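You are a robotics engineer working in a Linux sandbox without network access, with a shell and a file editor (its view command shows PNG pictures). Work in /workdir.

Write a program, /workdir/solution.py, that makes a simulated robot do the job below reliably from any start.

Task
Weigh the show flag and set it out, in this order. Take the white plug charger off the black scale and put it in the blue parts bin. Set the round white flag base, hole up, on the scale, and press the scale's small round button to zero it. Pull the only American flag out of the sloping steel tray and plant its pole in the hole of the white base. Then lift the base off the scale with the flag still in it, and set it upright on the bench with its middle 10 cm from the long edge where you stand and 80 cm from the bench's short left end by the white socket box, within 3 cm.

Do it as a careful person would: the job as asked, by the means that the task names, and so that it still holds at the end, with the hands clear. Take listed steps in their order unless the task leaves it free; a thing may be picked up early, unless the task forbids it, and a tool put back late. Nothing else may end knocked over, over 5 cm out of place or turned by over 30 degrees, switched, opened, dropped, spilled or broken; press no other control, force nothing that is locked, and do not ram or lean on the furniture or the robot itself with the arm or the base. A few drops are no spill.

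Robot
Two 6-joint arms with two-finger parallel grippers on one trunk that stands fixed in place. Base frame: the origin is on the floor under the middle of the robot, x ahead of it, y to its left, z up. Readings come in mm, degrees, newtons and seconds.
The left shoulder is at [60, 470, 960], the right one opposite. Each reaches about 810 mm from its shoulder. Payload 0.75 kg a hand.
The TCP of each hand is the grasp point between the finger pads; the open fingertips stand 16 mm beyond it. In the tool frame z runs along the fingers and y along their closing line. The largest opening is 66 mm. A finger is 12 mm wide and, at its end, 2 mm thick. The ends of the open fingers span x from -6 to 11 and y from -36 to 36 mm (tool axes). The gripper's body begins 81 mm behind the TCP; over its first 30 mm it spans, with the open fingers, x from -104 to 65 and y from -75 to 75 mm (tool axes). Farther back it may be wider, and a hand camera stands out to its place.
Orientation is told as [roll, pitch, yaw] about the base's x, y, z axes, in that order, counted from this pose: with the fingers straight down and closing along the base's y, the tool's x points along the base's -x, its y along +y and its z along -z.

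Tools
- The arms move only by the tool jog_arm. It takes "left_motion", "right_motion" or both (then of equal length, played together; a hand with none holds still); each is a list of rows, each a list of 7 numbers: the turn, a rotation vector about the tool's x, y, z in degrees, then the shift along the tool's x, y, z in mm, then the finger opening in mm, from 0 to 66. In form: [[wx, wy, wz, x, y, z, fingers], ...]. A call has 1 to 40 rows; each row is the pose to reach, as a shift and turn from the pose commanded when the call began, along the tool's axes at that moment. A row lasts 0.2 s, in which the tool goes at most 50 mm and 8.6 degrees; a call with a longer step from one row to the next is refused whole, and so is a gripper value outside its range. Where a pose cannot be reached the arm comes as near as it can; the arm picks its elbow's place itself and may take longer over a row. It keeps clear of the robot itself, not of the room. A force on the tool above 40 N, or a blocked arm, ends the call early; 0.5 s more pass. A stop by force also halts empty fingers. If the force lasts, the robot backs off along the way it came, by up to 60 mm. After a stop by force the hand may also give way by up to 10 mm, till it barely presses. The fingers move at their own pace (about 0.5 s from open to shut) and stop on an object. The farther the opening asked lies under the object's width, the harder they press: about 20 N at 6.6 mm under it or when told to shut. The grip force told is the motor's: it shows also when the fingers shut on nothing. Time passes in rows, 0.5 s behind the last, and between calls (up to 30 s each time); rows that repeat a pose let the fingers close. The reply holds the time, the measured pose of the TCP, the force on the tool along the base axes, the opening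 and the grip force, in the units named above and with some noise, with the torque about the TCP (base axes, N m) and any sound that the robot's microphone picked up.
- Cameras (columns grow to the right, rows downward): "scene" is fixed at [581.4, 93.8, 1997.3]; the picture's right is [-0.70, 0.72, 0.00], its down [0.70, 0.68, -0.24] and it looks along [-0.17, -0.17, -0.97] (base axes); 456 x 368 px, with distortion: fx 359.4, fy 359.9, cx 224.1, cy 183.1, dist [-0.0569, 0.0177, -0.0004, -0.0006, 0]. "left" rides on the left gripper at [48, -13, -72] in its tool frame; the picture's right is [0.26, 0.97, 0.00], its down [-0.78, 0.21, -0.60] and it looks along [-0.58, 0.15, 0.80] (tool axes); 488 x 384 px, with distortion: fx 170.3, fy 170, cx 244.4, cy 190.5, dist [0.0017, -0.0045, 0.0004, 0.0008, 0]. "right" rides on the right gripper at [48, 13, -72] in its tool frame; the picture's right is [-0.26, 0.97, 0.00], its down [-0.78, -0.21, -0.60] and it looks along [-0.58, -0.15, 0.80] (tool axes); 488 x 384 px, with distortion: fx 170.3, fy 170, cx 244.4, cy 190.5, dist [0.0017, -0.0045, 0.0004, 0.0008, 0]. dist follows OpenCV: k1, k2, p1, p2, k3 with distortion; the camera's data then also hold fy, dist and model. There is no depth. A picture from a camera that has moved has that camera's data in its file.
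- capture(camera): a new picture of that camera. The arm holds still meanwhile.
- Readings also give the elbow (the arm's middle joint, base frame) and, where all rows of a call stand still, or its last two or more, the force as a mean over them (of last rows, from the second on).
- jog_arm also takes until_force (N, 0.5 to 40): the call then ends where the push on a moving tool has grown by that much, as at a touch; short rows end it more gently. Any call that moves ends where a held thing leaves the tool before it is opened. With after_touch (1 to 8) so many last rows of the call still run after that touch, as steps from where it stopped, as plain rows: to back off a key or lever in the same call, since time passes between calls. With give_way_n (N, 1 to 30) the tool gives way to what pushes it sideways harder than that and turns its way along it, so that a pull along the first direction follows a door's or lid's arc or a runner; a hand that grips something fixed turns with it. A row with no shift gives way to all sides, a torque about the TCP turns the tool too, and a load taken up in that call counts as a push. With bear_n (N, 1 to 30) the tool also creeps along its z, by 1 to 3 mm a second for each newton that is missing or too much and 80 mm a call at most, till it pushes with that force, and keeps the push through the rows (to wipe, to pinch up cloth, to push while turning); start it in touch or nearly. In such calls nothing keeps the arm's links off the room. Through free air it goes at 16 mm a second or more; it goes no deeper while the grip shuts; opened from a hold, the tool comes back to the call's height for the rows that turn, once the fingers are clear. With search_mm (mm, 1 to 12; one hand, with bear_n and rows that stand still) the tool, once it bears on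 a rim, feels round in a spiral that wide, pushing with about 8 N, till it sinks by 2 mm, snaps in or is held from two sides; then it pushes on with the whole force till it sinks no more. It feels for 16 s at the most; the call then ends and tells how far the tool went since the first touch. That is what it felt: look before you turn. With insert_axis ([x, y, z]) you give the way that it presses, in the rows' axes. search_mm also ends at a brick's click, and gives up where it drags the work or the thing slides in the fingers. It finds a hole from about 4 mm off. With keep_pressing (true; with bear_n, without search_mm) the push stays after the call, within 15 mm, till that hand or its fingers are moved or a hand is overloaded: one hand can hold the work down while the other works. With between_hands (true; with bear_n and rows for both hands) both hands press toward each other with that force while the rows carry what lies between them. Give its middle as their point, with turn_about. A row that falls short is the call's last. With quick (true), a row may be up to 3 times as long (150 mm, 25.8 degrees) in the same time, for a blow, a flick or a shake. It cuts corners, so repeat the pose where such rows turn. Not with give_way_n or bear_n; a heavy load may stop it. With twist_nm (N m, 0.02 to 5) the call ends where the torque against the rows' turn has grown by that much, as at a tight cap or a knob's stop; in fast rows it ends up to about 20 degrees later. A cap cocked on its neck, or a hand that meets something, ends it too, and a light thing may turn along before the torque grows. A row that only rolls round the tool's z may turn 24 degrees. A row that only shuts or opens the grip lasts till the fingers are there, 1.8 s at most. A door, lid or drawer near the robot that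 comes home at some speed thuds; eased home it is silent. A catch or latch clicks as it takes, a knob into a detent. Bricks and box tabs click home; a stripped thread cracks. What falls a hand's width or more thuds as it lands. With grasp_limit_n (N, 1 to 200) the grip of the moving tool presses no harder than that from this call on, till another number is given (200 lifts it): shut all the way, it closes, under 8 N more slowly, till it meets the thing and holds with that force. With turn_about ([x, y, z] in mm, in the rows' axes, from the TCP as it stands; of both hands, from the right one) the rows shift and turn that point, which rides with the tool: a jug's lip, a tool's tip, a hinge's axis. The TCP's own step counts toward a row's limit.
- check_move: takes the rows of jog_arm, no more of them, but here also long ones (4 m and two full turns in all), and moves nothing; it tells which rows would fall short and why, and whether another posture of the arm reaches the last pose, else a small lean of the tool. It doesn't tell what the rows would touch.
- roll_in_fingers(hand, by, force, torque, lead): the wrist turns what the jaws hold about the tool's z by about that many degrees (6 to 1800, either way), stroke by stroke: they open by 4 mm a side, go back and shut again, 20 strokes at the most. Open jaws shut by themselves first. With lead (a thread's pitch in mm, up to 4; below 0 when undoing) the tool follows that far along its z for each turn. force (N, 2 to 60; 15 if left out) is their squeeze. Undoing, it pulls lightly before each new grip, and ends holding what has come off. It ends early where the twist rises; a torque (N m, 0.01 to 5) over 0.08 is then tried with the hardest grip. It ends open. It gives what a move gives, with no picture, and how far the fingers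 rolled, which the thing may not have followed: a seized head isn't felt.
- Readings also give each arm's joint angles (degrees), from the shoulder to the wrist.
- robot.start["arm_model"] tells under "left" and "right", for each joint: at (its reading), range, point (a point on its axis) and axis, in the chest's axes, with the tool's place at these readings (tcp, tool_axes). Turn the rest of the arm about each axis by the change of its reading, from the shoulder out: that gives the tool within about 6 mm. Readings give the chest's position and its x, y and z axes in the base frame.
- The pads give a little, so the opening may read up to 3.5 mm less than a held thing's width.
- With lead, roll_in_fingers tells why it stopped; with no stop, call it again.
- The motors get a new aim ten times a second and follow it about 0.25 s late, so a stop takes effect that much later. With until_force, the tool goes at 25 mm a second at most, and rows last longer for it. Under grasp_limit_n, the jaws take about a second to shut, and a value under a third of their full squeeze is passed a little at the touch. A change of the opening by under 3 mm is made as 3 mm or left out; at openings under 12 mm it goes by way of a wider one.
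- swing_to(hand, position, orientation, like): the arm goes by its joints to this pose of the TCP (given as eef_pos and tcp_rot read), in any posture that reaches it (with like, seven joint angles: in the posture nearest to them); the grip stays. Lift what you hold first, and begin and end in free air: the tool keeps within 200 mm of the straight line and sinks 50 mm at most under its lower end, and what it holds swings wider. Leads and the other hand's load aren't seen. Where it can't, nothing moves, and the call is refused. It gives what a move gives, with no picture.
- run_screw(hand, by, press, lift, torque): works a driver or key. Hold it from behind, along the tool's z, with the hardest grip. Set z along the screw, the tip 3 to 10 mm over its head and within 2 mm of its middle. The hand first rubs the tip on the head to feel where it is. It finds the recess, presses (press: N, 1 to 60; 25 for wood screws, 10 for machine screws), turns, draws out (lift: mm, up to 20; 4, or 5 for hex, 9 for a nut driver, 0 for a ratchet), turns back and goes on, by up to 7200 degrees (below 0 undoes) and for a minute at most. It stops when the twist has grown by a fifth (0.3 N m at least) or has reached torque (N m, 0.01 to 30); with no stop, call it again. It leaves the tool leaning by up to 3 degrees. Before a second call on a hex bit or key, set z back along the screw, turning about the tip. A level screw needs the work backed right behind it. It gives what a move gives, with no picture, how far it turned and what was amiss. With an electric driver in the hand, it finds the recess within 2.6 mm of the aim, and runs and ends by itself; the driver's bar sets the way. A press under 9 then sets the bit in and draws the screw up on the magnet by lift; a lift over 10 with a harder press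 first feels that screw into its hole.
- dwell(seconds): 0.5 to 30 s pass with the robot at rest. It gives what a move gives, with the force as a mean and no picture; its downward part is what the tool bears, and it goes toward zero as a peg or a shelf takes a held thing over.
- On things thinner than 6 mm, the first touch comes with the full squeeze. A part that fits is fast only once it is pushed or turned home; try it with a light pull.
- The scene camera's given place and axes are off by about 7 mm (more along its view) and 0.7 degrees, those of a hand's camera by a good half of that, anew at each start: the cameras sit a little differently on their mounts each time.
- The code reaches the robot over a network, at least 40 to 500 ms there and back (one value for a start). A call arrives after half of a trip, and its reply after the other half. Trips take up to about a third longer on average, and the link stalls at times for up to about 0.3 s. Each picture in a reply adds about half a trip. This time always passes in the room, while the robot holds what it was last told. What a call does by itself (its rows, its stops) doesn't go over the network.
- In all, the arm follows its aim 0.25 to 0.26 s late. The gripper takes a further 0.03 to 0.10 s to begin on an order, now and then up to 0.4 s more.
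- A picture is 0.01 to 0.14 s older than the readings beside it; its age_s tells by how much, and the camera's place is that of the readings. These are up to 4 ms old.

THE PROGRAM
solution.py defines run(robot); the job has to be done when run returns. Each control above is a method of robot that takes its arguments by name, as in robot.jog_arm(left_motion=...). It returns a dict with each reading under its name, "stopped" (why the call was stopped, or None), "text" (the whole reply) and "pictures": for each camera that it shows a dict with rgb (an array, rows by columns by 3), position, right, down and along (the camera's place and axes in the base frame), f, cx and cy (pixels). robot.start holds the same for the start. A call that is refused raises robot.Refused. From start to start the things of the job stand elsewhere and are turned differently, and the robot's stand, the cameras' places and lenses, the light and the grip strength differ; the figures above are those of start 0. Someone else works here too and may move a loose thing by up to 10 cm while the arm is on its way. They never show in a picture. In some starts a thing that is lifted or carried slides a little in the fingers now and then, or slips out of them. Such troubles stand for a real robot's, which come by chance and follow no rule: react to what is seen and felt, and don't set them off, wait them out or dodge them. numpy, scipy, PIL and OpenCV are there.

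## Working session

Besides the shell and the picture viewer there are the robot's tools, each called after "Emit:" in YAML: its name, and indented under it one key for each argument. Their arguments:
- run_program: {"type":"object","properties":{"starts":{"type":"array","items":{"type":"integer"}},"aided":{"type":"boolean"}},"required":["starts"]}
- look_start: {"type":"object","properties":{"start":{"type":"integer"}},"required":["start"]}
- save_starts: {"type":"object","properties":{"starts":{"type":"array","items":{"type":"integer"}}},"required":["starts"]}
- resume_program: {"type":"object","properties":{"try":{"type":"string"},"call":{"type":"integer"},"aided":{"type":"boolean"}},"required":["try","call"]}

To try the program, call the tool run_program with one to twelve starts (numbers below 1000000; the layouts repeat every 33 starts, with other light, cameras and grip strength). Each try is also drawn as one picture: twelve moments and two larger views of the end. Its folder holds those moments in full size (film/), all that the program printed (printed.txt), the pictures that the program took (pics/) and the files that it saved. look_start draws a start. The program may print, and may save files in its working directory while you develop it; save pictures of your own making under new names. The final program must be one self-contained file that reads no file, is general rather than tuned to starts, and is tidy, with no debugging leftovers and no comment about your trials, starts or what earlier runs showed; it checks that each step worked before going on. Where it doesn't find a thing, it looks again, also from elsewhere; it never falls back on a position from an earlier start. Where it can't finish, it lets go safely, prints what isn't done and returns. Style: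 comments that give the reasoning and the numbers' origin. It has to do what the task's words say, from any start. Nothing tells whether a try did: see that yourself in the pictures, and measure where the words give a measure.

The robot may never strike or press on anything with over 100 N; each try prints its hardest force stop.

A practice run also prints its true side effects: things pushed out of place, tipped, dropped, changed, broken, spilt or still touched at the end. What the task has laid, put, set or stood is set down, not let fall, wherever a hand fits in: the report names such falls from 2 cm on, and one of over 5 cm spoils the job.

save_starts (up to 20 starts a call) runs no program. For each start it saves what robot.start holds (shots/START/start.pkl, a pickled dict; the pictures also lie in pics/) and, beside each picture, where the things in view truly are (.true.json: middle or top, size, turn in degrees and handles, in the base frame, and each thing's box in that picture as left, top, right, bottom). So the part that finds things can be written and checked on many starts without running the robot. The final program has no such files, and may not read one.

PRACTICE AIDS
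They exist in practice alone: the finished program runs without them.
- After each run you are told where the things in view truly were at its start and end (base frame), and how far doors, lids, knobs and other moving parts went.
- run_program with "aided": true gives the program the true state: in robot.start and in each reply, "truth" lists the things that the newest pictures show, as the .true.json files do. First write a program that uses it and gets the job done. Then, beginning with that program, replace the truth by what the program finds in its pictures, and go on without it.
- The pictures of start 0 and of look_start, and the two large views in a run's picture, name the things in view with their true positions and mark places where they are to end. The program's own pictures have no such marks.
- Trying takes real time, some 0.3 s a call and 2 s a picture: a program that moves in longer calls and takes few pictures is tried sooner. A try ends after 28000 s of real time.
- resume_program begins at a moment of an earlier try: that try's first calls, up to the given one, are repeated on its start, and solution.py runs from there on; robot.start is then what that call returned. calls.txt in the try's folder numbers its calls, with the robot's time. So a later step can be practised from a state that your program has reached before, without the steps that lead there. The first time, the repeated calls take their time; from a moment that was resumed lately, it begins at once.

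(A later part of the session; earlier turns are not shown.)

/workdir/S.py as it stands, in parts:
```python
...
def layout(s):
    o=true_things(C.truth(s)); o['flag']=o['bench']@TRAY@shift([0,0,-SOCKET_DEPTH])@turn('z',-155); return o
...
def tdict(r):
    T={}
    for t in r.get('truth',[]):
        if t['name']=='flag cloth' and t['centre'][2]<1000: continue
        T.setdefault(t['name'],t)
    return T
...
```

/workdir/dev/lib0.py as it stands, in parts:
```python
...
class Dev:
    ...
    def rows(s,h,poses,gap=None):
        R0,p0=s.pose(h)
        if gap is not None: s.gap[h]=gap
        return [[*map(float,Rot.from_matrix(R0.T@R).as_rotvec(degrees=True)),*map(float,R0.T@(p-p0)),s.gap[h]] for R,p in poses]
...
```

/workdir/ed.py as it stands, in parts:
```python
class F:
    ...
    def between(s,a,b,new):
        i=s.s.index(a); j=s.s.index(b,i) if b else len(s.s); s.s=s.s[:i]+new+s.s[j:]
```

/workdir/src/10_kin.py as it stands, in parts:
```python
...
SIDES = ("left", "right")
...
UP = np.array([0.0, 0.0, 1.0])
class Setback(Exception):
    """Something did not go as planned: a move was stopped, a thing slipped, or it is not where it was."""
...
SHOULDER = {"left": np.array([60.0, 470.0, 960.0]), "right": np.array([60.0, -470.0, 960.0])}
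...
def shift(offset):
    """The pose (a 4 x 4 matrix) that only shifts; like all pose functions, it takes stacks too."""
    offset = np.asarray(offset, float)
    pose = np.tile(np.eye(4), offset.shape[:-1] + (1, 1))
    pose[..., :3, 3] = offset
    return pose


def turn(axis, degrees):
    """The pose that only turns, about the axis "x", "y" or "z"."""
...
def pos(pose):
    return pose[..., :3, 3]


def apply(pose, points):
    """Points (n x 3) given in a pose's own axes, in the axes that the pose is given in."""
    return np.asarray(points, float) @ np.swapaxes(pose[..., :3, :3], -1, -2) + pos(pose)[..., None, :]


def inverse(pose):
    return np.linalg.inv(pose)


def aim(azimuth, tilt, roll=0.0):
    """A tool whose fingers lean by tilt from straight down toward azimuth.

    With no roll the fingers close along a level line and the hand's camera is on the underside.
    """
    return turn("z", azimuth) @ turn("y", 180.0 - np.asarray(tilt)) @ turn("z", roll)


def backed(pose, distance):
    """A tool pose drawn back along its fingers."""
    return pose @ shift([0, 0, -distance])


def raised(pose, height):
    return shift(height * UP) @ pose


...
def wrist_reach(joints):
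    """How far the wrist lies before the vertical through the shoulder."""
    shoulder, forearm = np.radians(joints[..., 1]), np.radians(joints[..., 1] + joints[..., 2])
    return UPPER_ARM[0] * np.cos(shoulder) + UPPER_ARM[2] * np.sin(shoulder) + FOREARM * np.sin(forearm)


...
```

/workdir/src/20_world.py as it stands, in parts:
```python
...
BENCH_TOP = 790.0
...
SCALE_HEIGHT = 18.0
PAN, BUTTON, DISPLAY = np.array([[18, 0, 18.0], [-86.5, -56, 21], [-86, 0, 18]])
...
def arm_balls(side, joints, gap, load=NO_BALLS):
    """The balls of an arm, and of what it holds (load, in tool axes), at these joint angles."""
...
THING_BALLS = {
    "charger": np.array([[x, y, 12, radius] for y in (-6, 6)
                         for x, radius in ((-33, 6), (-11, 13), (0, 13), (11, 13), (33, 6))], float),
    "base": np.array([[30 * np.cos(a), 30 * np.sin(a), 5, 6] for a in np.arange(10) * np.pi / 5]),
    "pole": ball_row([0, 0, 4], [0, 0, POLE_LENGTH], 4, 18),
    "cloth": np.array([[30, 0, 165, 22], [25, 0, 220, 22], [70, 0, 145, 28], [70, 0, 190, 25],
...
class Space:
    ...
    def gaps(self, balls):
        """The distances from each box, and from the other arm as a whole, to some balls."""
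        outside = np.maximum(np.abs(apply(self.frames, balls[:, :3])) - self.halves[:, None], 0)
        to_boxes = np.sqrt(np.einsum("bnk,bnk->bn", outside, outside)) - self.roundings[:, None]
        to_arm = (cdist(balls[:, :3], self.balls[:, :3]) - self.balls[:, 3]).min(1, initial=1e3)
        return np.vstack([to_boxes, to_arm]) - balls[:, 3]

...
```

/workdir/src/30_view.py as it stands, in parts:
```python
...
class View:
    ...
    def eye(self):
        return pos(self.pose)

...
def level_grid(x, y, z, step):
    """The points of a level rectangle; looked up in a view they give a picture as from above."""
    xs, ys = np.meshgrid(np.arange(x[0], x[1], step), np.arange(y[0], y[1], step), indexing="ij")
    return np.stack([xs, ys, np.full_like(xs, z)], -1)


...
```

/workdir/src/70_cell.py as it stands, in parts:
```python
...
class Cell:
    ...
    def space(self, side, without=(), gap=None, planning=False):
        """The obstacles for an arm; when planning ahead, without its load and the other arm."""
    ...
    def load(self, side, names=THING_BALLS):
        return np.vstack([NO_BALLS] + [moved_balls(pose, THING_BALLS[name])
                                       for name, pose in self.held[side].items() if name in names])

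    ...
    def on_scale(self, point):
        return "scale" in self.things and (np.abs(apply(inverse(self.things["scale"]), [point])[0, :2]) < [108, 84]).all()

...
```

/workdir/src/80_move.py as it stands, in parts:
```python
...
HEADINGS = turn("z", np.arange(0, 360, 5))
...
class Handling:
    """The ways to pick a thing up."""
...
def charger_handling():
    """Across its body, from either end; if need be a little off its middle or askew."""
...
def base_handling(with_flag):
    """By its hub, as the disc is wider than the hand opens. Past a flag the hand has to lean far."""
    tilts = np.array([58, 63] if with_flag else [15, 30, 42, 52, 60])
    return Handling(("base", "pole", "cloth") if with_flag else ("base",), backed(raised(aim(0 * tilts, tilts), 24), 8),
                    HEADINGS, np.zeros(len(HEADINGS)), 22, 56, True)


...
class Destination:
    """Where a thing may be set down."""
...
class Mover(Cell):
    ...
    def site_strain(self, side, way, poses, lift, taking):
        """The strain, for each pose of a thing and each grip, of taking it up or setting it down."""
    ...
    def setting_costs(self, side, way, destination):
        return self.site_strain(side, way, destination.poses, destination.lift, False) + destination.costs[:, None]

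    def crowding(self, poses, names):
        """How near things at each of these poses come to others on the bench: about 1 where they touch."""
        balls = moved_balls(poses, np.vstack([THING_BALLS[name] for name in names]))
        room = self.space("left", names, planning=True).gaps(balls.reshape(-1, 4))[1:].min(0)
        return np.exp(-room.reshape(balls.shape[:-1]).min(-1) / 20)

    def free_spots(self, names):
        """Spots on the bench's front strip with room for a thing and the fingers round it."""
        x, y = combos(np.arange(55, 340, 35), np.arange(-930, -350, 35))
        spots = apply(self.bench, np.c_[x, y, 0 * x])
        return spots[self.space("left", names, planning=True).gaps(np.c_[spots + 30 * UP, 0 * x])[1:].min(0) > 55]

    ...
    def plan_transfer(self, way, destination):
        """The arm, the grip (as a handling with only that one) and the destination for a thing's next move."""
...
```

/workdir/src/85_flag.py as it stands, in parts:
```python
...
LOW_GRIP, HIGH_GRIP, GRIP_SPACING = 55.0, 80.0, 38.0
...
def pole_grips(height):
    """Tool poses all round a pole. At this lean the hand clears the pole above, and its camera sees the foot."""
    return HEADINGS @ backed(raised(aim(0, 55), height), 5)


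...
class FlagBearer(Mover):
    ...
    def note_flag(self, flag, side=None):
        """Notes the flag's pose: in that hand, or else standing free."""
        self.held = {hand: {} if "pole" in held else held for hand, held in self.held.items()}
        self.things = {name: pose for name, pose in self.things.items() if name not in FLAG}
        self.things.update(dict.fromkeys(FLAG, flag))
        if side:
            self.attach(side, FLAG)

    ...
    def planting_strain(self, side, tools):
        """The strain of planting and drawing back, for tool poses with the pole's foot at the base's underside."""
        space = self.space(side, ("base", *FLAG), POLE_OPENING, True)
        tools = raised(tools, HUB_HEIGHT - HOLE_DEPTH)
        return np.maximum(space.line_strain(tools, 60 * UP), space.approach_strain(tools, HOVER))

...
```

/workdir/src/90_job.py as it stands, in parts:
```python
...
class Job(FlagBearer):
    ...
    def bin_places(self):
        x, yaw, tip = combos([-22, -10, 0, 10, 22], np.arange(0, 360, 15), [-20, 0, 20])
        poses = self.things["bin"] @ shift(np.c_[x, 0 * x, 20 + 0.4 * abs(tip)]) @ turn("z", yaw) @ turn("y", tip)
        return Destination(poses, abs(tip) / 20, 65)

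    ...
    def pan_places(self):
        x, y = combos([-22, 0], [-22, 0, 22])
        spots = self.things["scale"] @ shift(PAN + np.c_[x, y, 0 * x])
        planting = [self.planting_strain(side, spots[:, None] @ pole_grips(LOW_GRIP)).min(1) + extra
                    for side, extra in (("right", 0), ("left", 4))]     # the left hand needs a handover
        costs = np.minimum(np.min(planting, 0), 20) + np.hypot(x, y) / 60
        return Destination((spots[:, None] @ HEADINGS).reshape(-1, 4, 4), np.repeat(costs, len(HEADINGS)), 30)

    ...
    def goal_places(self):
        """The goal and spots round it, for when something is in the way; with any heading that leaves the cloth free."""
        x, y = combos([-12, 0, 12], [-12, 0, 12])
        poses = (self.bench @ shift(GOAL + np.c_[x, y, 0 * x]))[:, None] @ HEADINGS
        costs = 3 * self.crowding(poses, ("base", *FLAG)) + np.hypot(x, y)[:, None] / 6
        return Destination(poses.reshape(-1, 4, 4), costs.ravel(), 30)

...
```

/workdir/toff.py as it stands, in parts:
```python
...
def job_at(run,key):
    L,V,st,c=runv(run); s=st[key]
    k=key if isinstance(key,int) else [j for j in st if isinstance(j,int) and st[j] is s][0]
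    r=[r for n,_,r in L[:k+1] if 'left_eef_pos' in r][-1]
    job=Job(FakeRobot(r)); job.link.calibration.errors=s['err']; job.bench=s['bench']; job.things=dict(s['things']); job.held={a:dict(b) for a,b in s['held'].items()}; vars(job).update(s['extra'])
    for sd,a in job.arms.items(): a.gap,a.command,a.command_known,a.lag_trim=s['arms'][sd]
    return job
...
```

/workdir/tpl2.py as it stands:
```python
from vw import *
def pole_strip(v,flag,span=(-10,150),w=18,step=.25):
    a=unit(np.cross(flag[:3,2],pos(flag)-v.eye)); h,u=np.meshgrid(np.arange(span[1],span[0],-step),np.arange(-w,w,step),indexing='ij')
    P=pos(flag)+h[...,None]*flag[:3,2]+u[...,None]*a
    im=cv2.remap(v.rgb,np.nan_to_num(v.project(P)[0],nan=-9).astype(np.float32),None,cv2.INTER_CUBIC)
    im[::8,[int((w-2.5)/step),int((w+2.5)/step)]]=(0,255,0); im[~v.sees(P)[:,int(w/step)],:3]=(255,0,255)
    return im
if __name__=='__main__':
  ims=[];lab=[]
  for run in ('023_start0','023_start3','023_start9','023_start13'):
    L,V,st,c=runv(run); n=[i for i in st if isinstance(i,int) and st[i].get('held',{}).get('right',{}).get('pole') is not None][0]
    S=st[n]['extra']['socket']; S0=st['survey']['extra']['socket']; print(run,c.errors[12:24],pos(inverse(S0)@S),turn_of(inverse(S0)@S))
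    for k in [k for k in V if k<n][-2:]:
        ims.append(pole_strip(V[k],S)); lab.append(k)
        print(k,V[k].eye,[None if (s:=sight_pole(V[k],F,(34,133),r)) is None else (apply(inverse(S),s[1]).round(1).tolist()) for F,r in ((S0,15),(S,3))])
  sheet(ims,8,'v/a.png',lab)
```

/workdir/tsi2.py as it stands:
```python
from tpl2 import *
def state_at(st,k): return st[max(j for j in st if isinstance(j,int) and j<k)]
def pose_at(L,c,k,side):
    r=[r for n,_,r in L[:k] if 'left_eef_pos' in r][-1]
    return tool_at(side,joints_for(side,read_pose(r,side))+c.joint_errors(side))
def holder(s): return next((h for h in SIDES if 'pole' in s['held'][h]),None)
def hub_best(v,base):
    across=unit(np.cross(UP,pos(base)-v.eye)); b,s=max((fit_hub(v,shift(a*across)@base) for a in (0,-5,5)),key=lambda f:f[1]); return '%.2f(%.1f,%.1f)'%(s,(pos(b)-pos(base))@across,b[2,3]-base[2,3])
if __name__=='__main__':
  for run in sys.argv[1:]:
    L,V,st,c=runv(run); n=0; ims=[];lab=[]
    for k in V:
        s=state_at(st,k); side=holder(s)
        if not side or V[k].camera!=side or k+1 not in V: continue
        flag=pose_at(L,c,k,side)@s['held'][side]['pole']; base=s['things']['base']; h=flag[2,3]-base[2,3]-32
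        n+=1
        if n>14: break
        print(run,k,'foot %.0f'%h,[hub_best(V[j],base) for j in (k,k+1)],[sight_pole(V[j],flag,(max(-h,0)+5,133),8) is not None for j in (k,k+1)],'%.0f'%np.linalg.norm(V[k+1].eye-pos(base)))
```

```bash
cd /workdir && export OMP_NUM_THREADS=1 && cat ed.py && cat > /tmp/e1.py <<'E'
import sys; sys.path.insert(0,'/workdir')
from ed import F
with F('80_move.py') as r:
    r('''    """By its hub, as the disc is wider than the hand opens. Past a flag the hand has to lean far."""
    tilts = np.array([58, 63] if with_flag else [15, 30, 42, 52, 60])
    return Handling(("base", "pole", "cloth") if with_flag else ("base",), backed(raised(aim(0 * tilts, tilts), 24), 8),
                    HEADINGS, np.zeros(len(HEADINGS)), 22, 56, True)''',
'''    """By its hub, as the disc is wider than the hand opens. Past a flag the hand has to lean far.

    The fingertips reach some 9 mm beyond the hub's axis; short of that, they squeeze it out forward.
    """
    tilts = np.array([58, 63] if with_flag else [15, 30, 42, 52, 60])
    grips = backed(shift([4, 0, 24]) @ aim(0 * tilts, tilts), 8)
    return Handling(("base", "pole", "cloth") if with_flag else ("base",), grips,
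                    HEADINGS, np.zeros(len(HEADINGS)), 22, 56, True)''')
    r.between('    def free_spots(self, names):','    def plan_transfer(','''    def free_spots(self, names):
        """Spots on the bench's front strip and on the scale's pan with room for a thing and the fingers round it."""
        strip = apply(self.bench, level_grid((55, 340), (-930, -350), 0, 35).reshape(-1, 3))
        pan = apply(self.things["scale"], level_grid((-38, 60), (-48, 49), SCALE_HEIGHT, 32).reshape(-1, 3))
        return np.vstack([spots[self.space("left", (*names, support), planning=True)
                                .gaps(np.c_[spots + 30 * UP, np.zeros(len(spots))])[1:].min(0) > 55]
                          for spots, support in ((strip, "bench"), (pan, "scale"))])

    def stopovers(self, way, destination):
        """Free spots, each at the cost of going on from there with the better arm; the bench is preferred."""
        spots = self.free_spots(way.names)
        spots = spots[np.argsort(np.linalg.norm(spots[:, :2] - [450, 0], axis=1))[:36]]     # both arms reach there
        poses = shift(spots)[:, None] @ HEADINGS[::1 if way.round else 3]
        onward = np.min([(self.site_strain(side, way, poses, 30, True)
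                          + self.setting_costs(side, way, destination).min(0)).min(-1) for side in SIDES], 0)
        if way.round:
            onward[:] = onward.min(1, keepdims=True, initial=np.inf)
        onward += 1 + 2 * (spots[:, 2:] > BENCH_TOP + 1)
        useful = np.isfinite(onward)
        return Destination(poses[useful], onward[useful], 30, final=False)

''')
with F('90_job.py') as r:
    r('''                spots = self.free_spots(held)
                if not any(self.on_scale(pos(pose)) for name, pose in self.things.items() if name in THING_BALLS):
                    spots = np.vstack([spots, apply(self.things["scale"], [PAN])])
                poses = (shift(spots)[:, None] @ HEADINGS[::3]).reshape(-1, 4, 4)
''','''                poses = (shift(self.free_spots(held))[:, None] @ HEADINGS[::3]).reshape(-1, 4, 4)
''')
with F('20_world.py') as r:
    r('''        The line above the shoulder counts as one: with the wrist near it, the arm loses its way.
''','''        The shoulder counts as one, and with it the line above it: with the wrist near that, the arm loses its way.
''')
    r('''        result[usable, -1] = wrist_reach(rows[usable]) - 60
        for first in range(0, len(usable), 100):
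            part = usable[first:first + 100]
            apart = self.gaps(arm_balls(self.side, rows[part], self.gap, self.load).reshape(-1, 4))
            result[part, :-1] = np.maximum(apart.reshape(len(apart), len(part), -1).min(2).T, [*self.floors, -np.inf])
''','''        for first in range(0, len(usable), 100):
            part = usable[first:first + 100]
            balls = arm_balls(self.side, rows[part], self.gap, self.load)
            apart = self.gaps(balls.reshape(-1, 4)).reshape(-1, *balls.shape[:2]).min(2).T
            result[part, :-1] = np.maximum(apart, [*self.floors, -np.inf])
            result[part, -1] = np.minimum(wrist_reach(rows[part]) - 60,
                                          np.linalg.norm(balls[:, 0, :3] - SHOULDER[self.side], axis=1) - 150)
''')
E
python /tmp/e1.py; cat > tfeas.py <<'E'
from toff import *
import time
base_job=job_at('031_start30',59)
def sim_bring(job,way,dest):
    out=[]
    for hop in range(3):
        side,chosen,place=job.plan_transfer(way,dest)
        guises=job.things[way.names[0]]@way.guises
        ct=job.site_strain(side,chosen,guises,30,True)[:,0]+way.penalties
        cs=job.setting_costs(side,chosen,place)[:,0]; P=place.poses[np.argmin(cs)]
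        g=guises[np.argmin(ct)]; old=job.things[way.names[0]]
        for n in way.names: job.things[n]=P@inverse(g)@job.things[n]
        out.append('%s%.0f+%.0f%s'%(side[0],ct.min(),cs.min(),'' if place.final else '*' if P[2,3]<800 else '^'))
        if place.final: return ' '.join(out)
    raise Setback('loop')
def moved(job,name,rng,scale_ok):
    for _ in range(200):
        a=rng.uniform(0,360); d=rng.uniform(40,100); P=shift([d*np.cos(np.radians(a)),d*np.sin(np.radians(a)),0])@job.things[name]
        q=pos(inverse(job.bench)@P)
        if name=='charger':
            if (np.abs(apply(inverse(job.things['scale']),[pos(P)])[0,:2]-[18,0])<[65,58]).all(): return P
        elif q[0]>45 and job.crowding(P[None],(name,))[0]<np.exp(-8/20): return P
    return job.things[name]
def trial(s,seed):
    rng=np.random.default_rng(seed*100+s); job=base_job; o=layout(s); off=shift([*rng.normal(0,5,2),0]) if seed else np.eye(4)
    o={k:off@v for k,v in o.items()}
    job.bench=o.pop('bench'); fl=o.pop('flag'); job.things=o; job.note_flag(fl); job.setbacks=0
    if seed>1:
        for n in ('charger','base'): job.things[n]=moved(job,n,rng,True)
    res=[]
    try:
        res.append(sim_bring(job,charger_handling(),job.bin_places())); del job.things['charger']
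        res.append(sim_bring(job,base_handling(False),job.pan_places()))
        pl=[job.planting_strain(sd,job.things['base']@pole_grips(LOW_GRIP)).min() for sd in ('right','left')]
        res.append('plant %.0f/%.0f'%tuple(pl))
        if not np.isfinite(pl).any(): raise Setback('plant')
        job.note_flag(raised(shift(pos(job.things['base'])),7)@turn('z',rng.uniform(0,360)))
        res.append(sim_bring(job,base_handling(True),job.goal_places()))
    except Setback as e: res.append('FAIL '+str(e))
    return res
if __name__=='__main__':
    for s in eval(sys.argv[1]):
        for seed in eval(sys.argv[2]):
            t=time.time(); print(s,seed,' | '.join(trial(s,seed)),'%.0fs'%(time.time()-t),flush=True)
E
(python tfeas.py 'range(0,33,2)' '(1,2,3)' > /tmp/f0.txt 2>&1 &) ; python tfeas.py 'range(1,33,2)' '(1,2,3)' > /tmp/f1.txt 2>&1; sleep 20; sort -n /tmp/f0.txt /tmp/f1.txt
```

```text
class F:
    def __init__(s,p): s.p='/workdir/src/'+p; s.s=open(s.p).read()
    def __enter__(s): return s
    def __exit__(s,t,*a):
        if t is None: open(s.p,'w').write(s.s)
    def __call__(s,a,b):
        assert s.s.count(a)==1,(s.s.count(a),a)
        s.s=s.s.replace(a,b)
    def between(s,a,b,new):
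        i=s.s.index(a); j=s.s.index(b,i) if b else len(s.s); s.s=s.s[:i]+new+s.s[j:]
0 1 l1+1 | l0+5 | plant inf/0 | l1+1 2s
0 2 l2+1 | l0+5 | plant inf/0 | l1+1 1s
0 3 l3+2 | l0+5 | plant inf/0 | l1+1 1s
1 1 l1+1 | r0+1 | plant 0/0 | r1+1 1s
1 2 l1+1 | r1+1 | plant 0/0 | r1+1 1s
1 3 l3+2 | r0+1 | plant 0/0 | r1+1 1s
2 1 l1+1 | FAIL no arm can move the base from where it is 5s
2 2 l1+1 | FAIL no arm can move the base from where it is 5s
2 3 l1+1 | FAIL no arm can move the base from where it is 5s
3 1 l1+1 | r1+6* l0+5 | plant inf/0 | l1+1 5s
3 2 l1+1 | l1+5 | plant inf/0 | l1+1 1s
3 3 l1+1 | r1+6* l0+5 | plant inf/0 | l1+1 6s
4 1 l2+1 | r0+1 | plant 0/0 | r1+1 1s
4 2 l2+1 | r0+1 | plant 0/0 | r1+1 1s
4 3 l1+1 | r0+1 | plant 0/0 | r1+1 1s
5 1 l2+1 | l1+2 | plant 1/0 | l1+1 1s
5 2 l1+2 | l0+3 | plant 2/0 | l1+1 1s
5 3 l3+2 | r1+4 | plant 1/0 | l1+1 1s
6 1 l2+1 | r0+1 | plant 0/0 | r1+2 1s
6 2 l3+5* l2+2 | r0+1 | plant 0/0 | r1+2 4s
6 3 FAIL no arm can move the charger from where it is 3s
7 1 l2+1 | l1+1 | plant 0/0 | r1+1 1s
7 2 l4+1 | r1+1 | plant 0/0 | r1+1 1s
7 3 l1+1 | r1+1 | plant 0/0 | r1+1 1s
8 1 l1+1 | l1+2 | plant 1/0 | l1+1 1s
8 2 l3+2 | r1+2 | plant 1/0 | l1+1 1s
8 3 l2+2 | l1+2 | plant 1/0 | l1+1 1s
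9 1 r1+2 | r0+1 | plant 0/inf | r1+1 1s
9 2 r1+2 | r0+1 | plant 0/inf | r1+1 1s
9 3 r3+3 | r0+1 | plant 0/inf | r1+1 1s
10 1 l3+1 | r2+7* l0+5 | plant inf/0 | l1+1 5s
10 2 l6+4* l1+1 | r1+7* l0+5 | plant inf/0 | l1+1 10s
10 3 l2+1 | r1+7* l0+5 | plant inf/0 | l1+1 5s
11 1 r1+1 | r0+1 | plant 0/inf | r1+2 2s
11 2 r1+1 | r0+1 | plant 0/inf | r1+2 2s
11 3 r1+1 | r1+1 | plant 0/inf | r1+2 2s
12 1 l1+2 | r0+1 | plant 0/0 | r1+1 1s
12 2 l2+1 | r1+1 | plant 0/0 | r1+2 1s
12 3 l6+2 | r1+1 | plant 0/0 | r1+1 4s
13 1 r1+1 | r0+1 | plant 0/inf | r1+1 2s
13 2 r1+1 | r0+1 | plant 0/inf | r1+1 2s
13 3 r1+1 | r0+1 | plant 0/inf | r1+1 2s
14 1 l2+1 | r0+1 | plant 0/0 | r1+1 1s
14 2 r6+6* r1+6* l2+2 | r0+1 | plant 0/0 | r1+1 8s
14 3 l2+1 | r0+1 | plant 0/0 | r1+1 1s
15 1 l3+1 | r0+1 | plant 0/0 | r1+1 1s
15 2 FAIL no arm can move the charger from where it is 2s
15 3 FAIL no arm can move the charger from where it is 3s
16 1 l2+1 | r1+7* l0+5 | plant inf/0 | l1+1 5s
16 2 FAIL no arm can move the charger from where it is 4s
16 3 FAIL no arm can move the charger from where it is 4s
17 1 l4+2 | r1+3 | plant 1/0 | l1+1 1s
17 2 l6+4* l1+1 | FAIL no arm can move the base from where it is 6s
17 3 FAIL no arm can move the charger from where it is 3s
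18 1 r3+4* l1+1 | r1+1 | plant 0/0 | r1+1 5s
18 2 FAIL no arm can move the charger from where it is 3s
18 3 FAIL no arm can move the charger from where it is 4s
19 1 l1+1 | l1+2 | plant 1/0 | l1+1 1s
19 2 l1+1 | r1+2 | plant 0/0 | l1+1 1s
19 3 l1+1 | r1+2 | plant 0/0 | l1+1 1s
20 1 l3+2 | l1+5 | plant inf/0 | l1+1 1s
20 2 FAIL no arm can move the charger from where it is 2s
20 3 l2+2 | l1+5 | plant inf/0 | l1+1 1s
21 1 l3+2 | r1+1 | plant 0/0 | r1+1 1s
21 2 r6+7^ l5+2 | r1+1 | plant 0/0 | r1+1 5s
21 3 l1+2 | r1+1 | plant 0/0 | r1+1 1s
22 1 l1+1 | l1+2 | plant 1/0 | l1+1 1s
22 2 l1+1 | l1+2 | plant 1/0 | l1+1 1s
22 3 l1+1 | l1+2 | plant 1/0 | l1+1 1s
23 1 r1+4* l1+1 | r0+1 | plant 0/1 | r1+2 4s
23 2 r1+4* l1+1 | r0+1 | plant 0/inf | r1+2 4s
23 3 r2+4* l1+1 | r0+1 | plant 0/1 | r1+2 4s
24 1 r2+5* l1+2 | r1+1 | plant 0/0 | r1+1 4s
24 2 l3+2 | r1+1 | plant 0/0 | r1+1 1s
24 3 FAIL no arm can move the charger from where it is 3s
25 1 r1+5* l1+2 | r0+1 | plant 0/0 | r1+1 4s
25 2 r7+5* r1+5* l1+2 | r1+1 | plant 0/0 | r1+1 7s
25 3 l3+1 | r0+1 | plant 0/0 | r1+1 1s
26 1 l1+1 | l0+5 | plant inf/0 | l1+1 1s
26 2 l2+1 | l0+5 | plant inf/0 | l1+1 1s
26 3 l1+1 | l1+5 | plant inf/0 | l1+1 1s
27 1 l2+1 | r1+2 | plant 0/0 | r1+1 1s
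27 2 l7+1 | r1+2 | plant 1/0 | l1+1 3s
27 3 l2+1 | r1+2 | plant 1/0 | l1+1 1s
28 1 r1+2 | r0+1 | plant 0/inf | r1+1 1s
28 2 r1+2 | r0+1 | plant 0/inf | r1+1 1s
28 3 r1+2 | r0+1 | plant 0/inf | r1+1 1s
29 1 l3+2 | r0+1 | plant 0/0 | r1+1 1s
29 2 r6+8^ l5+2 | r1+1 | plant 0/0 | r1+1 4s
29 3 r6+8^ l2+2 | r0+1 | plant 0/0 | r1+1 3s
30 1 r1+7^ l2+1 | r1+1 | plant 0/0 | r1+2 4s
30 2 r2+7^ l1+2 | r0+1 | plant 0/0 | r1+2 4s
31 1 l1+1 | r1+1 | plant 0/0 | r2+1 1s
31 2 l1+1 | r1+1 | plant 0/0 | r1+1 1s
31 3 l2+1 | r1+1 | plant 0/0 | r1+1 1s
```

```bash
cd /workdir && export OMP_NUM_THREADS=1 && sort -n /tmp/f0.txt | tail -5; cat > tmv.py <<'E'
from tsi2 import *
import os
for d in sorted(glob.glob('/workdir/runs/0*_start*')):
    run=os.path.basename(d)
    if not os.path.exists(d+'/log.pkl') or run<'015': continue
    L=pickle.load(open(d+'/log.pkl','rb')); last={}; touched=False
    st=pickle.load(open(d+'/states.pkl','rb')) if os.path.exists(d+'/states.pkl') else {}
    ever=set()
    for k,(n,a,r) in enumerate(L):
        if k in st:
            for h in st[k]['held'].values(): ever|=set(h)
        for name,t in tdict(r).items():
            key={'plug charger':'charger','flag desk stand':'base','parts bin':'bin','kitchen scale pan':'scale','small american flag':'pole'}.get(name)
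            if not key: continue
            p=np.array(t.get('centre',t.get('top')))
            if key in last and np.linalg.norm(p-last[key][0])>15 and key not in ever:
                sc=last.get('scale',(p,))[0]
                print(run,k,key,last[key][0],'->',p,'d',(p-last[key][0]),'yaw',last[key][1],t['yaw'],'from pan',(p-sc)[:2])
            last[key]=(p,t['yaw'])
E
python tmv.py; ls runs | wc -l
```

```text
30 2 r2+7^ l1+2 | r0+1 | plant 0/0 | r1+2 4s
30 3 r1+7^ l1+2 | r1+1 | plant 0/0 | r1+2 4s
32 1 l1+1 | l1+2 | plant 1/0 | l1+1 1s
32 2 l1+1 | l1+2 | plant 1/0 | l1+1 1s
32 3 l1+1 | l1+2 | plant 1/0 | l1+1 1s
015_start1 10 pole [507.  73. 982.] -> [491.  77. 978.] d [-16.   4.  -4.] yaw 49.0 49.0 from pan [-17.  11.]
015_start1 19 pole [497.  67. 988.] -> [ 503.   76. 1005.] d [ 6.  9. 17.] yaw 49.0 49.0 from pan [-5. 10.]
015_start1 20 pole [ 503.   76. 1005.] -> [503.  75. 988.] d [  0.  -1. -17.] yaw 49.0 49.0 from pan [-5.  9.]
015_start1 27 pole [490.  81. 979.] -> [501.  76. 988.] d [11. -5.  9.] yaw 52.0 53.0 from pan [-7. 10.]
015_start1 34 pole [504.  72. 983.] -> [499.  80. 955.] d [ -5.   8. -28.] yaw 53.0 54.0 from pan [-9. 14.]
015_start1 37 pole [499.  80. 955.] -> [502.  78. 970.] d [ 3. -2. 15.] yaw 54.0 54.0 from pan [-6. 12.]
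015_start1 39 pole [502.  78. 967.] -> [503.  75. 987.] d [ 1. -3. 20.] yaw 54.0 54.0 from pan [-5.  9.]
016_start1 1 pole [507.  74. 994.] -> [ 508.   75. 1020.] d [ 1.  1. 26.] yaw 49.0 49.0 from pan [0. 9.]
017_start1 1 pole [507.  74. 994.] -> [ 508.   75. 1019.] d [ 1.  1. 25.] yaw 49.0 49.0 from pan [0. 9.]
018_start1 1 pole [ 540. -495. 1137.] -> [ 539. -476. 1140.] d [-1. 19.  3.] yaw -56.0 -57.0 from pan [  31. -542.]
018_start1 2 pole [ 539. -476. 1140.] -> [ 637. -469. 1146.] d [98.  7.  6.] yaw -57.0 -34.0 from pan [ 129. -535.]
018_start1 3 pole [ 637. -469. 1146.] -> [ 752. -378. 1093.] d [115.  91. -53.] yaw -34.0 21.0 from pan [ 244. -444.]
018_start1 4 pole [ 752. -378. 1093.] -> [ 509.   71. 1010.] d [-243.  449.  -83.] yaw 21.0 49.0 from pan [1. 5.]
018_start1 5 pole [ 509.   71. 1010.] -> [510.  73. 992.] d [  1.   2. -18.] yaw 49.0 49.0 from pan [2. 7.]
018_start1 36 pole [508.  72. 971.] -> [507.  72. 955.] d [ -1.   0. -16.] yaw 49.0 49.0 from pan [-1.  6.]
018_start1 49 base [508.  74. 824.] -> [508.  72. 852.] d [ 0. -2. 28.] yaw -63.0 -64.0 from pan [0. 6.]
018_start1 49 pole [513.  72. 955.] -> [514.  72. 982.] d [ 1.  0. 27.] yaw 52.0 51.0 from pan [6. 6.]
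018_start1 50 base [508.  72. 852.] -> [ 436. -152.  834.] d [ -72. -224.  -18.] yaw -64.0 -129.0 from pan [ -72. -218.]
018_start1 50 pole [514.  72. 982.] -> [ 438. -158.  965.] d [ -76. -230.  -17.] yaw 51.0 -14.0 from pan [ -70. -224.]
018_start1 51 base [ 436. -152.  834.] -> [ 438. -151.  817.] d [  2.   1. -17.] yaw -129.0 -128.0 from pan [ -70. -217.]
018_start1 51 pole [ 438. -158.  965.] -> [ 439. -157.  948.] d [  1.   1. -17.] yaw -14.0 -14.0 from pan [ -69. -223.]
019_start0 135 charger [568. 220. 820.] -> [566. 221. 842.] d [-2.  1. 22.] yaw 90.0 90.0 from pan [-31.  21.]
019_start0 136 charger [566. 221. 842.] -> [ 655.  265. 1047.] d [ 89.  44. 205.] yaw 90.0 86.0 from pan [58. 65.]
019_start0 137 charger [ 655.  265. 1047.] -> [486. 393. 884.] d [-169.  128. -163.] yaw 86.0 94.0 from pan [-111.  193.]
019_start0 139 charger [485. 393. 884.] -> [486. 394. 834.] d [  1.   1. -50.] yaw 94.0 94.0 from pan [-111.  194.]
019_start0 156 base [534.  37. 806.] -> [534.  38. 833.] d [ 0.  1. 27.] yaw 59.0 59.0 from pan [ -63. -162.]
019_start0 157 base [534.  38. 833.] -> [600. 201. 855.] d [ 66. 163.  22.] yaw 59.0 59.0 from pan [3. 1.]
019_start0 159 base [600. 201. 856.] -> [564. 209. 887.] d [-36.   8.  31.] yaw 59.0 97.0 from pan [-33.   9.]
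019_start0 161 base [564. 209. 887.] -> [557. 191. 883.] d [ -7. -18.  -4.] yaw 97.0 -146.0 from pan [-40.  -9.]
019_start0 163 base [557. 191. 883.] -> [535. 277. 957.] d [-22.  86.  74.] yaw -145.0 69.0 from pan [-62.  77.]
019_start0 165 base [535. 277. 957.] -> [607. 192. 824.] d [  72.  -85. -133.] yaw 69.0 29.0 from pan [10. -8.]
019_start0 181 base [607. 191. 824.] -> [607. 190. 851.] d [ 0. -1. 27.] yaw 6.0 7.0 from pan [ 10. -10.]
019_start0 184 base [600. 194. 856.] -> [560. 209. 881.] d [-40.  15.  25.] yaw 6.0 -28.0 from pan [-37.   9.]
019_start0 186 base [560. 209. 882.] -> [556. 190. 881.] d [ -4. -19.  -1.] yaw -28.0 85.0 from pan [-41. -10.]
019_start0 188 base [557. 189. 881.] -> [557. 285. 950.] d [ 0. 96. 69.] yaw 85.0 -74.0 from pan [-40.  85.]
019_start0 191 base [557. 285. 950.] -> [598. 195. 850.] d [  41.  -90. -100.] yaw -74.0 4.0 from pan [ 1. -5.]
019_start0 192 base [598. 195. 850.] -> [599. 195. 835.] d [  1.   0. -15.] yaw 4.0 4.0 from pan [ 2. -5.]
019_start2 69 charger [448. 120. 820.] -> [448. 120. 848.] d [ 0.  0. 28.] yaw 90.0 91.0 from pan [-26.  20.]
019_start2 70 charger [448. 120. 848.] -> [ 531.  152. 1042.] d [ 83.  32. 194.] yaw 91.0 86.0 from pan [57. 52.]
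019_start2 71 charger [ 531.  152. 1042.] -> [390. 317. 887.] d [-141.  165. -155.] yaw 86.0 102.0 from pan [-84. 217.]
019_start2 73 charger [390. 318. 887.] -> [390. 320. 835.] d [  0.   2. -52.] yaw 102.0 102.0 from pan [-84. 220.]
019_start2 87 base [625. -66. 806.] -> [625. -66. 828.] d [ 0.  0. 22.] yaw 99.0 99.0 from pan [ 151. -166.]
019_start2 88 base [625. -66. 828.] -> [508. -79. 829.] d [-117.  -13.    1.] yaw 99.0 95.0 from pan [  34. -179.]
019_start2 89 base [508. -79. 829.] -> [478. 104. 851.] d [-30. 183.  22.] yaw 95.0 119.0 from pan [4. 4.]
019_start2 91 base [478. 104. 851.] -> [ 531.  113. 1077.] d [ 53.   9. 226.] yaw 119.0 144.0 from pan [57. 13.]
019_start2 92 base [ 531.  113. 1077.] -> [434.  61. 870.] d [ -97.  -52. -207.] yaw 144.0 153.0 from pan [-40. -39.]
019_start2 94 base [434.  61. 870.] -> [ 516.  141. 1054.] d [ 82.  80. 184.] yaw 153.0 139.0 from pan [42. 41.]
019_start2 95 base [ 516.  141. 1054.] -> [477. 103. 846.] d [ -39.  -38. -208.] yaw 139.0 118.0 from pan [3. 3.]
019_start2 226 pole [ 541. -379. 1082.] -> [ 541. -391. 1143.] d [  0. -12.  61.] yaw -57.0 -58.0 from pan [  67. -491.]
019_start2 228 pole [ 541. -391. 1143.] -> [ 541. -373. 1148.] d [ 0. 18.  5.] yaw -58.0 -58.0 from pan [  67. -473.]
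019_start2 229 pole [ 541. -373. 1148.] -> [ 632. -404. 1161.] d [ 91. -31.  13.] yaw -58.0 -40.0 from pan [ 158. -504.]
019_start2 230 pole [ 632. -404. 1161.] -> [ 714. -270. 1100.] d [ 82. 134. -61.] yaw -40.0 14.0 from pan [ 240. -370.]
019_start2 231 pole [ 714. -270. 1100.] -> [ 479.  103. 1014.] d [-235.  373.  -86.] yaw 14.0 47.0 from pan [5. 3.]
019_start2 232 pole [ 479.  103. 1014.] -> [477. 102. 990.] d [ -2.  -1. -24.] yaw 47.0 47.0 from pan [3. 2.]
019_start2 280 base [480. 107. 824.] -> [477. 113. 850.] d [-3.  6. 26.] yaw 118.0 101.0 from pan [ 3. 13.]
019_start2 280 pole [485. 105. 955.] -> [485. 109. 980.] d [ 0.  4. 25.] yaw 43.0 30.0 from pan [11.  9.]
019_start2 281 base [477. 113. 850.] -> [629.  -4. 898.] d [ 152. -117.   48.] yaw 101.0 146.0 from pan [ 155. -104.]
019_start2 281 pole [485. 109. 980.] -> [ 640.   -1. 1029.] d [ 155. -110.   49.] yaw 30.0 75.0 from pan [ 166. -101.]
019_start2 282 base [629.  -4. 898.] -> [593.  32. 905.] d [-36.  36.   7.] yaw 146.0 -159.0 from pan [119. -68.]
019_start2 282 pole [ 640.   -1. 1029.] -> [ 597.   42. 1035.] d [-43.  43.   6.] yaw 75.0 130.0 from pan [123. -58.]
019_start2 284 base [587.  37. 905.] -> [422. -49. 832.] d [-165.  -86.  -73.] yaw -151.0 -162.0 from pan [ -52. -149.]
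019_start2 284 pole [ 590.   48. 1036.] -> [427. -39. 963.] d [-163.  -87.  -73.] yaw 138.0 128.0 from pan [ -47. -139.]
019_start2 285 base [422. -49. 832.] -> [422. -50. 816.] d [  0.  -1. -16.] yaw -162.0 -162.0 from pan [ -52. -150.]
019_start2 285 pole [427. -39. 963.] -> [427. -41. 947.] d [  0.  -2. -16.] yaw 128.0 128.0 from pan [ -47. -141.]
019_start3 73 charger [482. 198. 820.] -> [482. 198. 845.] d [ 0.  0. 25.] yaw 90.0 90.0 from pan [-26.  20.]
019_start3 74 charger [482. 198. 845.] -> [ 556.  168. 1019.] d [ 74. -30. 174.] yaw 90.0 70.0 from pan [ 48. -10.]
019_start3 75 charger [ 556.  168. 1019.] -> [419. 338. 885.] d [-137.  170. -134.] yaw 70.0 88.0 from pan [-89. 160.]
019_start3 77 charger [418. 338. 885.] -> [420. 337. 835.] d [  2.  -1. -50.] yaw 88.0 87.0 from pan [-88. 159.]
019_start3 78 charger [420. 337. 835.] -> [421. 337. 820.] d [  1.   0. -15.] yaw 87.0 86.0 from pan [-87. 159.]
019_start3 96 base [587. -90. 807.] -> [585. -91. 832.] d [-2. -1. 25.] yaw 1.0 1.0 from pan [  77. -269.]
019_start3 97 base [585. -91. 832.] -> [384.  -7. 840.] d [-201.   84.    8.] yaw 1.0 0.0 from pan [-124. -185.]
019_start3 98 base [384.  -7. 840.] -> [384.  -4. 823.] d [  0.   3. -17.] yaw 0.0 0.0 from pan [-124. -182.]
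019_start3 115 base [385.  -8. 807.] -> [384.  -6. 830.] d [-1.  2. 23.] yaw 31.0 31.0 from pan [-124. -184.]
019_start3 116 base [384.  -6. 830.] -> [470.   2. 835.] d [86.  8.  5.] yaw 31.0 14.0 from pan [ -38. -176.]
019_start3 117 base [470.   2. 835.] -> [505. 177. 850.] d [ 35. 175.  15.] yaw 14.0 32.0 from pan [-3. -1.]
019_start3 119 base [505. 177. 850.] -> [470. 181. 879.] d [-35.   4.  29.] yaw 32.0 91.0 from pan [-38.   3.]
019_start3 121 base [470. 181. 879.] -> [491. 198. 883.] d [21. 17.  4.] yaw 91.0 1.0 from pan [-17.  20.]
019_start3 123 base [491. 198. 883.] -> [450. 168. 968.] d [-41. -30.  85.] yaw 1.0 106.0 from pan [-58. -10.]
019_start3 125 base [450. 168. 968.] -> [503. 178. 849.] d [  53.   10. -119.] yaw 106.0 31.0 from pan [-5.  0.]
019_start3 153 pole [ 538. -380. 1082.] -> [ 535. -393. 1142.] d [ -3. -13.  60.] yaw -58.0 -58.0 from pan [  27. -571.]
019_start3 156 pole [ 537. -381. 1147.] -> [ 568. -281. 1153.] d [ 31. 100.   6.] yaw -58.0 -34.0 from pan [  60. -459.]
019_start3 157 pole [ 568. -281. 1153.] -> [ 527. -194. 1159.] d [-41.  87.   6.] yaw -34.0 -22.0 from pan [  19. -372.]
019_start3 158 pole [ 527. -194. 1159.] -> [ 422.   -7. 1028.] d [-105.  187. -131.] yaw -22.0 33.0 from pan [ -86. -185.]
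019_start3 171 pole [ 421.   -9. 1027.] -> [ 509.  176. 1012.] d [ 88. 185. -15.] yaw 31.0 17.0 from pan [ 1. -2.]
019_start3 172 pole [ 509.  176. 1012.] -> [508. 176. 996.] d [ -1.   0. -16.] yaw 17.0 17.0 from pan [ 0. -2.]
019_start3 244 pole [508. 180. 992.] -> [ 507.  176. 1010.] d [-1. -4. 18.] yaw 16.0 17.0 from pan [-1. -2.]
019_start3 245 pole [ 507.  176. 1010.] -> [506. 178. 993.] d [ -1.   2. -17.] yaw 17.0 17.0 from pan [-2.  0.]
019_start3 288 pole [509. 178. 992.] -> [496. 172. 977.] d [-13.  -6. -15.] yaw 16.0 16.0 from pan [-12.  -6.]
019_start3 295 pole [497. 171. 955.] -> [522.  90. 917.] d [ 25. -81. -38.] yaw 15.0 12.0 from pan [ 14. -88.]
019_start3 296 pole [522.  90. 917.] -> [559.  16. 804.] d [  37.  -74. -113.] yaw 12.0 -136.0 from pan [  51. -162.]
019_start9 70 charger [ 572. -180.  820.] -> [ 572. -180.  843.] d [ 0.  0. 23.] yaw 90.0 90.0 from pan [-28.  20.]
019_start9 71 charger [ 572. -180.  843.] -> [ 670.  -54. 1076.] d [ 98. 126. 233.] yaw 90.0 94.0 from pan [ 70. 146.]
019_start9 72 charger [ 670.  -54. 1076.] -> [482. -17. 881.] d [-188.   37. -195.] yaw 94.0 105.0 from pan [-118.  183.]
019_start9 74 charger [482. -17. 881.] -> [484. -16. 832.] d [  2.   1. -49.] yaw 105.0 105.0 from pan [-116.  184.]
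019_start9 90 base [ 606. -423.  806.] -> [ 606. -422.  833.] d [ 0.  1. 27.] yaw -68.0 -68.0 from pan [   6. -222.]
019_start9 91 base [ 606. -422.  833.] -> [ 600. -199.  851.] d [ -6. 223.  18.] yaw -68.0 -48.0 from pan [0. 1.]
019_start9 93 base [ 600. -199.  851.] -> [ 568. -207.  881.] d [-32.  -8.  30.] yaw -48.0 -13.0 from pan [-32.  -7.]
019_start9 95 base [ 568. -207.  881.] -> [ 560. -194.  880.] d [-8. 13. -1.] yaw -13.0 -131.0 from pan [-40.   6.]
019_start9 97 base [ 560. -194.  880.] -> [ 540. -276.  953.] d [-20. -82.  73.] yaw -131.0 16.0 from pan [-60. -76.]
019_start9 99 base [ 540. -276.  953.] -> [ 599. -200.  849.] d [  59.   76. -104.] yaw 16.0 -48.0 from pan [-1.  0.]
019_start9 219 pole [ 539. -680. 1082.] -> [ 537. -695. 1146.] d [ -2. -15.  64.] yaw -57.0 -57.0 from pan [ -63. -495.]
019_start9 221 pole [ 537. -695. 1146.] -> [ 539. -674. 1146.] d [ 2. 21.  0.] yaw -57.0 -58.0 from pan [ -61. -474.]
019_start9 222 pole [ 539. -674. 1146.] -> [ 636. -706. 1153.] d [ 97. -32.   7.] yaw -58.0 -41.0 from pan [  36. -506.]
019_start9 223 pole [ 636. -706. 1153.] -> [ 698. -566. 1154.] d [ 62. 140.   1.] yaw -41.0 -23.0 from pan [  98. -366.]
019_start9 224 pole [ 698. -566. 1154.] -> [ 604. -198. 1013.] d [ -94.  368. -141.] yaw -23.0 3.0 from pan [4. 2.]
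019_start9 225 pole [ 604. -198. 1013.] -> [ 603. -198.  994.] d [ -1.   0. -19.] yaw 3.0 3.0 from pan [3. 2.]
019_start9 258 pole [ 603. -192.  961.] -> [ 602. -194.  990.] d [-1. -2. 29.] yaw 5.0 5.0 from pan [2. 6.]
019_start9 266 pole [ 601. -195.  990.] -> [ 604. -195. 1008.] d [ 3.  0. 18.] yaw 5.0 14.0 from pan [4. 5.]
019_start9 274 pole [ 603. -196.  993.] -> [ 589. -183.  977.] d [-14.  13. -16.] yaw 14.0 15.0 from pan [-11.  17.]
019_start9 317 base [ 587. -205.  824.] -> [ 575. -147.  824.] d [-12.  58.   0.] yaw -53.0 -54.0 from pan [-25.  53.]
019_start9 317 pole [ 590. -184.  969.] -> [ 532.  132. 1025.] d [-58. 316.  56.] yaw 4.0 55.0 from pan [-68. 332.]
019_start9 318 pole [ 532.  132. 1025.] -> [ 450.  192. 1035.] d [-82.  60.  10.] yaw 55.0 85.0 from pan [-150.  392.]
019_start9 320 pole [ 448.  193. 1035.] -> [ 562. -184.  984.] d [ 114. -377.  -51.] yaw 85.0 104.0 from pan [-38.  16.]
019_start9 321 pole [ 562. -184.  984.] -> [ 571. -217.  980.] d [  9. -33.  -4.] yaw 104.0 106.0 from pan [-29. -17.]
019_start9 322 pole [ 571. -217.  980.] -> [ 566. -214.  964.] d [ -5.   3. -16.] yaw 106.0 105.0 from pan [-34. -14.]
019_start9 337 pole [ 574. -210.  947.] -> [ 539. -251.  901.] d [-35. -41. -46.] yaw 100.0 169.0 from pan [-61. -51.]
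019_start9 338 pole [ 539. -251.  901.] -> [ 472. -187.  811.] d [-67.  64. -90.] yaw 169.0 146.0 from pan [-128.   13.]
023_start13 64 charger [ 430. -161.  820.] -> [ 374. -171.  820.] d [-56. -10.   0.] yaw 90.0 98.0 from pan [-84.  10.]
024_start9 87 base [ 606. -423.  806.] -> [ 614. -518.  806.] d [  8. -95.   0.] yaw -68.0 -62.0 from pan [  14. -318.]
025_start13 5 base [ 458. -181.  824.] -> [ 440. -187.  824.] d [-18.  -6.   0.] yaw 72.0 71.0 from pan [-18.  -6.]
025_start13 16 base [ 440. -187.  824.] -> [ 421. -189.  824.] d [-19.  -2.   0.] yaw 71.0 74.0 from pan [-37.  -8.]
026_start13 85 base [ 570. -356.  806.] -> [ 522. -321.  806.] d [-48.  35.   0.] yaw 73.0 71.0 from pan [  64. -140.]
027_start28 87 base [ 581. -366.  806.] -> [ 496. -353.  806.] d [-85.  13.   0.] yaw 173.0 174.0 from pan [-126. -153.]
029_start12 86 base [ 624. -183.  806.] -> [ 530. -160.  806.] d [-94.  23.   0.] yaw 114.0 112.0 from pan [ -26. -160.]
029_start6 86 base [ 572. -218.  806.] -> [ 534. -263.  806.] d [-38. -45.   0.] yaw -22.0 -24.0 from pan [ -14. -263.]
031_start25 66 charger [533.  20. 820.] -> [589.   1. 820.] d [ 56. -19.   0.] yaw 90.0 83.0 from pan [28.  1.]
031_start29 150 base [ 507. -175.  806.] -> [ 530. -158.  806.] d [23. 17.  0.] yaw -177.0 -150.0 from pan [ -28. -145.]
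031_start29 172 base [ 530. -158.  806.] -> [ 547. -125.  806.] d [17. 33.  0.] yaw -150.0 -124.0 from pan [ -11. -112.]
031_start29 189 bin [480. 137. 822.] -> [479. 165. 822.] d [-1. 28.  0.] yaw -90.0 -88.0 from pan [-79. 178.]
031_start29 189 scale [558. -13. 808.] -> [561.  35. 808.] d [ 3. 48.  0.] yaw -90.0 -88.0 from pan [ 3. 48.]
031_start29 201 bin [479. 166. 822.] -> [477. 213. 822.] d [-2. 47.  0.] yaw -88.0 -90.0 from pan [-84. 177.]
031_start29 201 scale [561.  36. 808.] -> [551.  80. 808.] d [-10.  44.   0.] yaw -88.0 -90.0 from pan [-10.  44.]
031_start32 82 base [ 478. -119.  806.] -> [411. -55. 806.] d [-67.  64.   0.] yaw 21.0 20.0 from pan [ -97. -190.]
74
```

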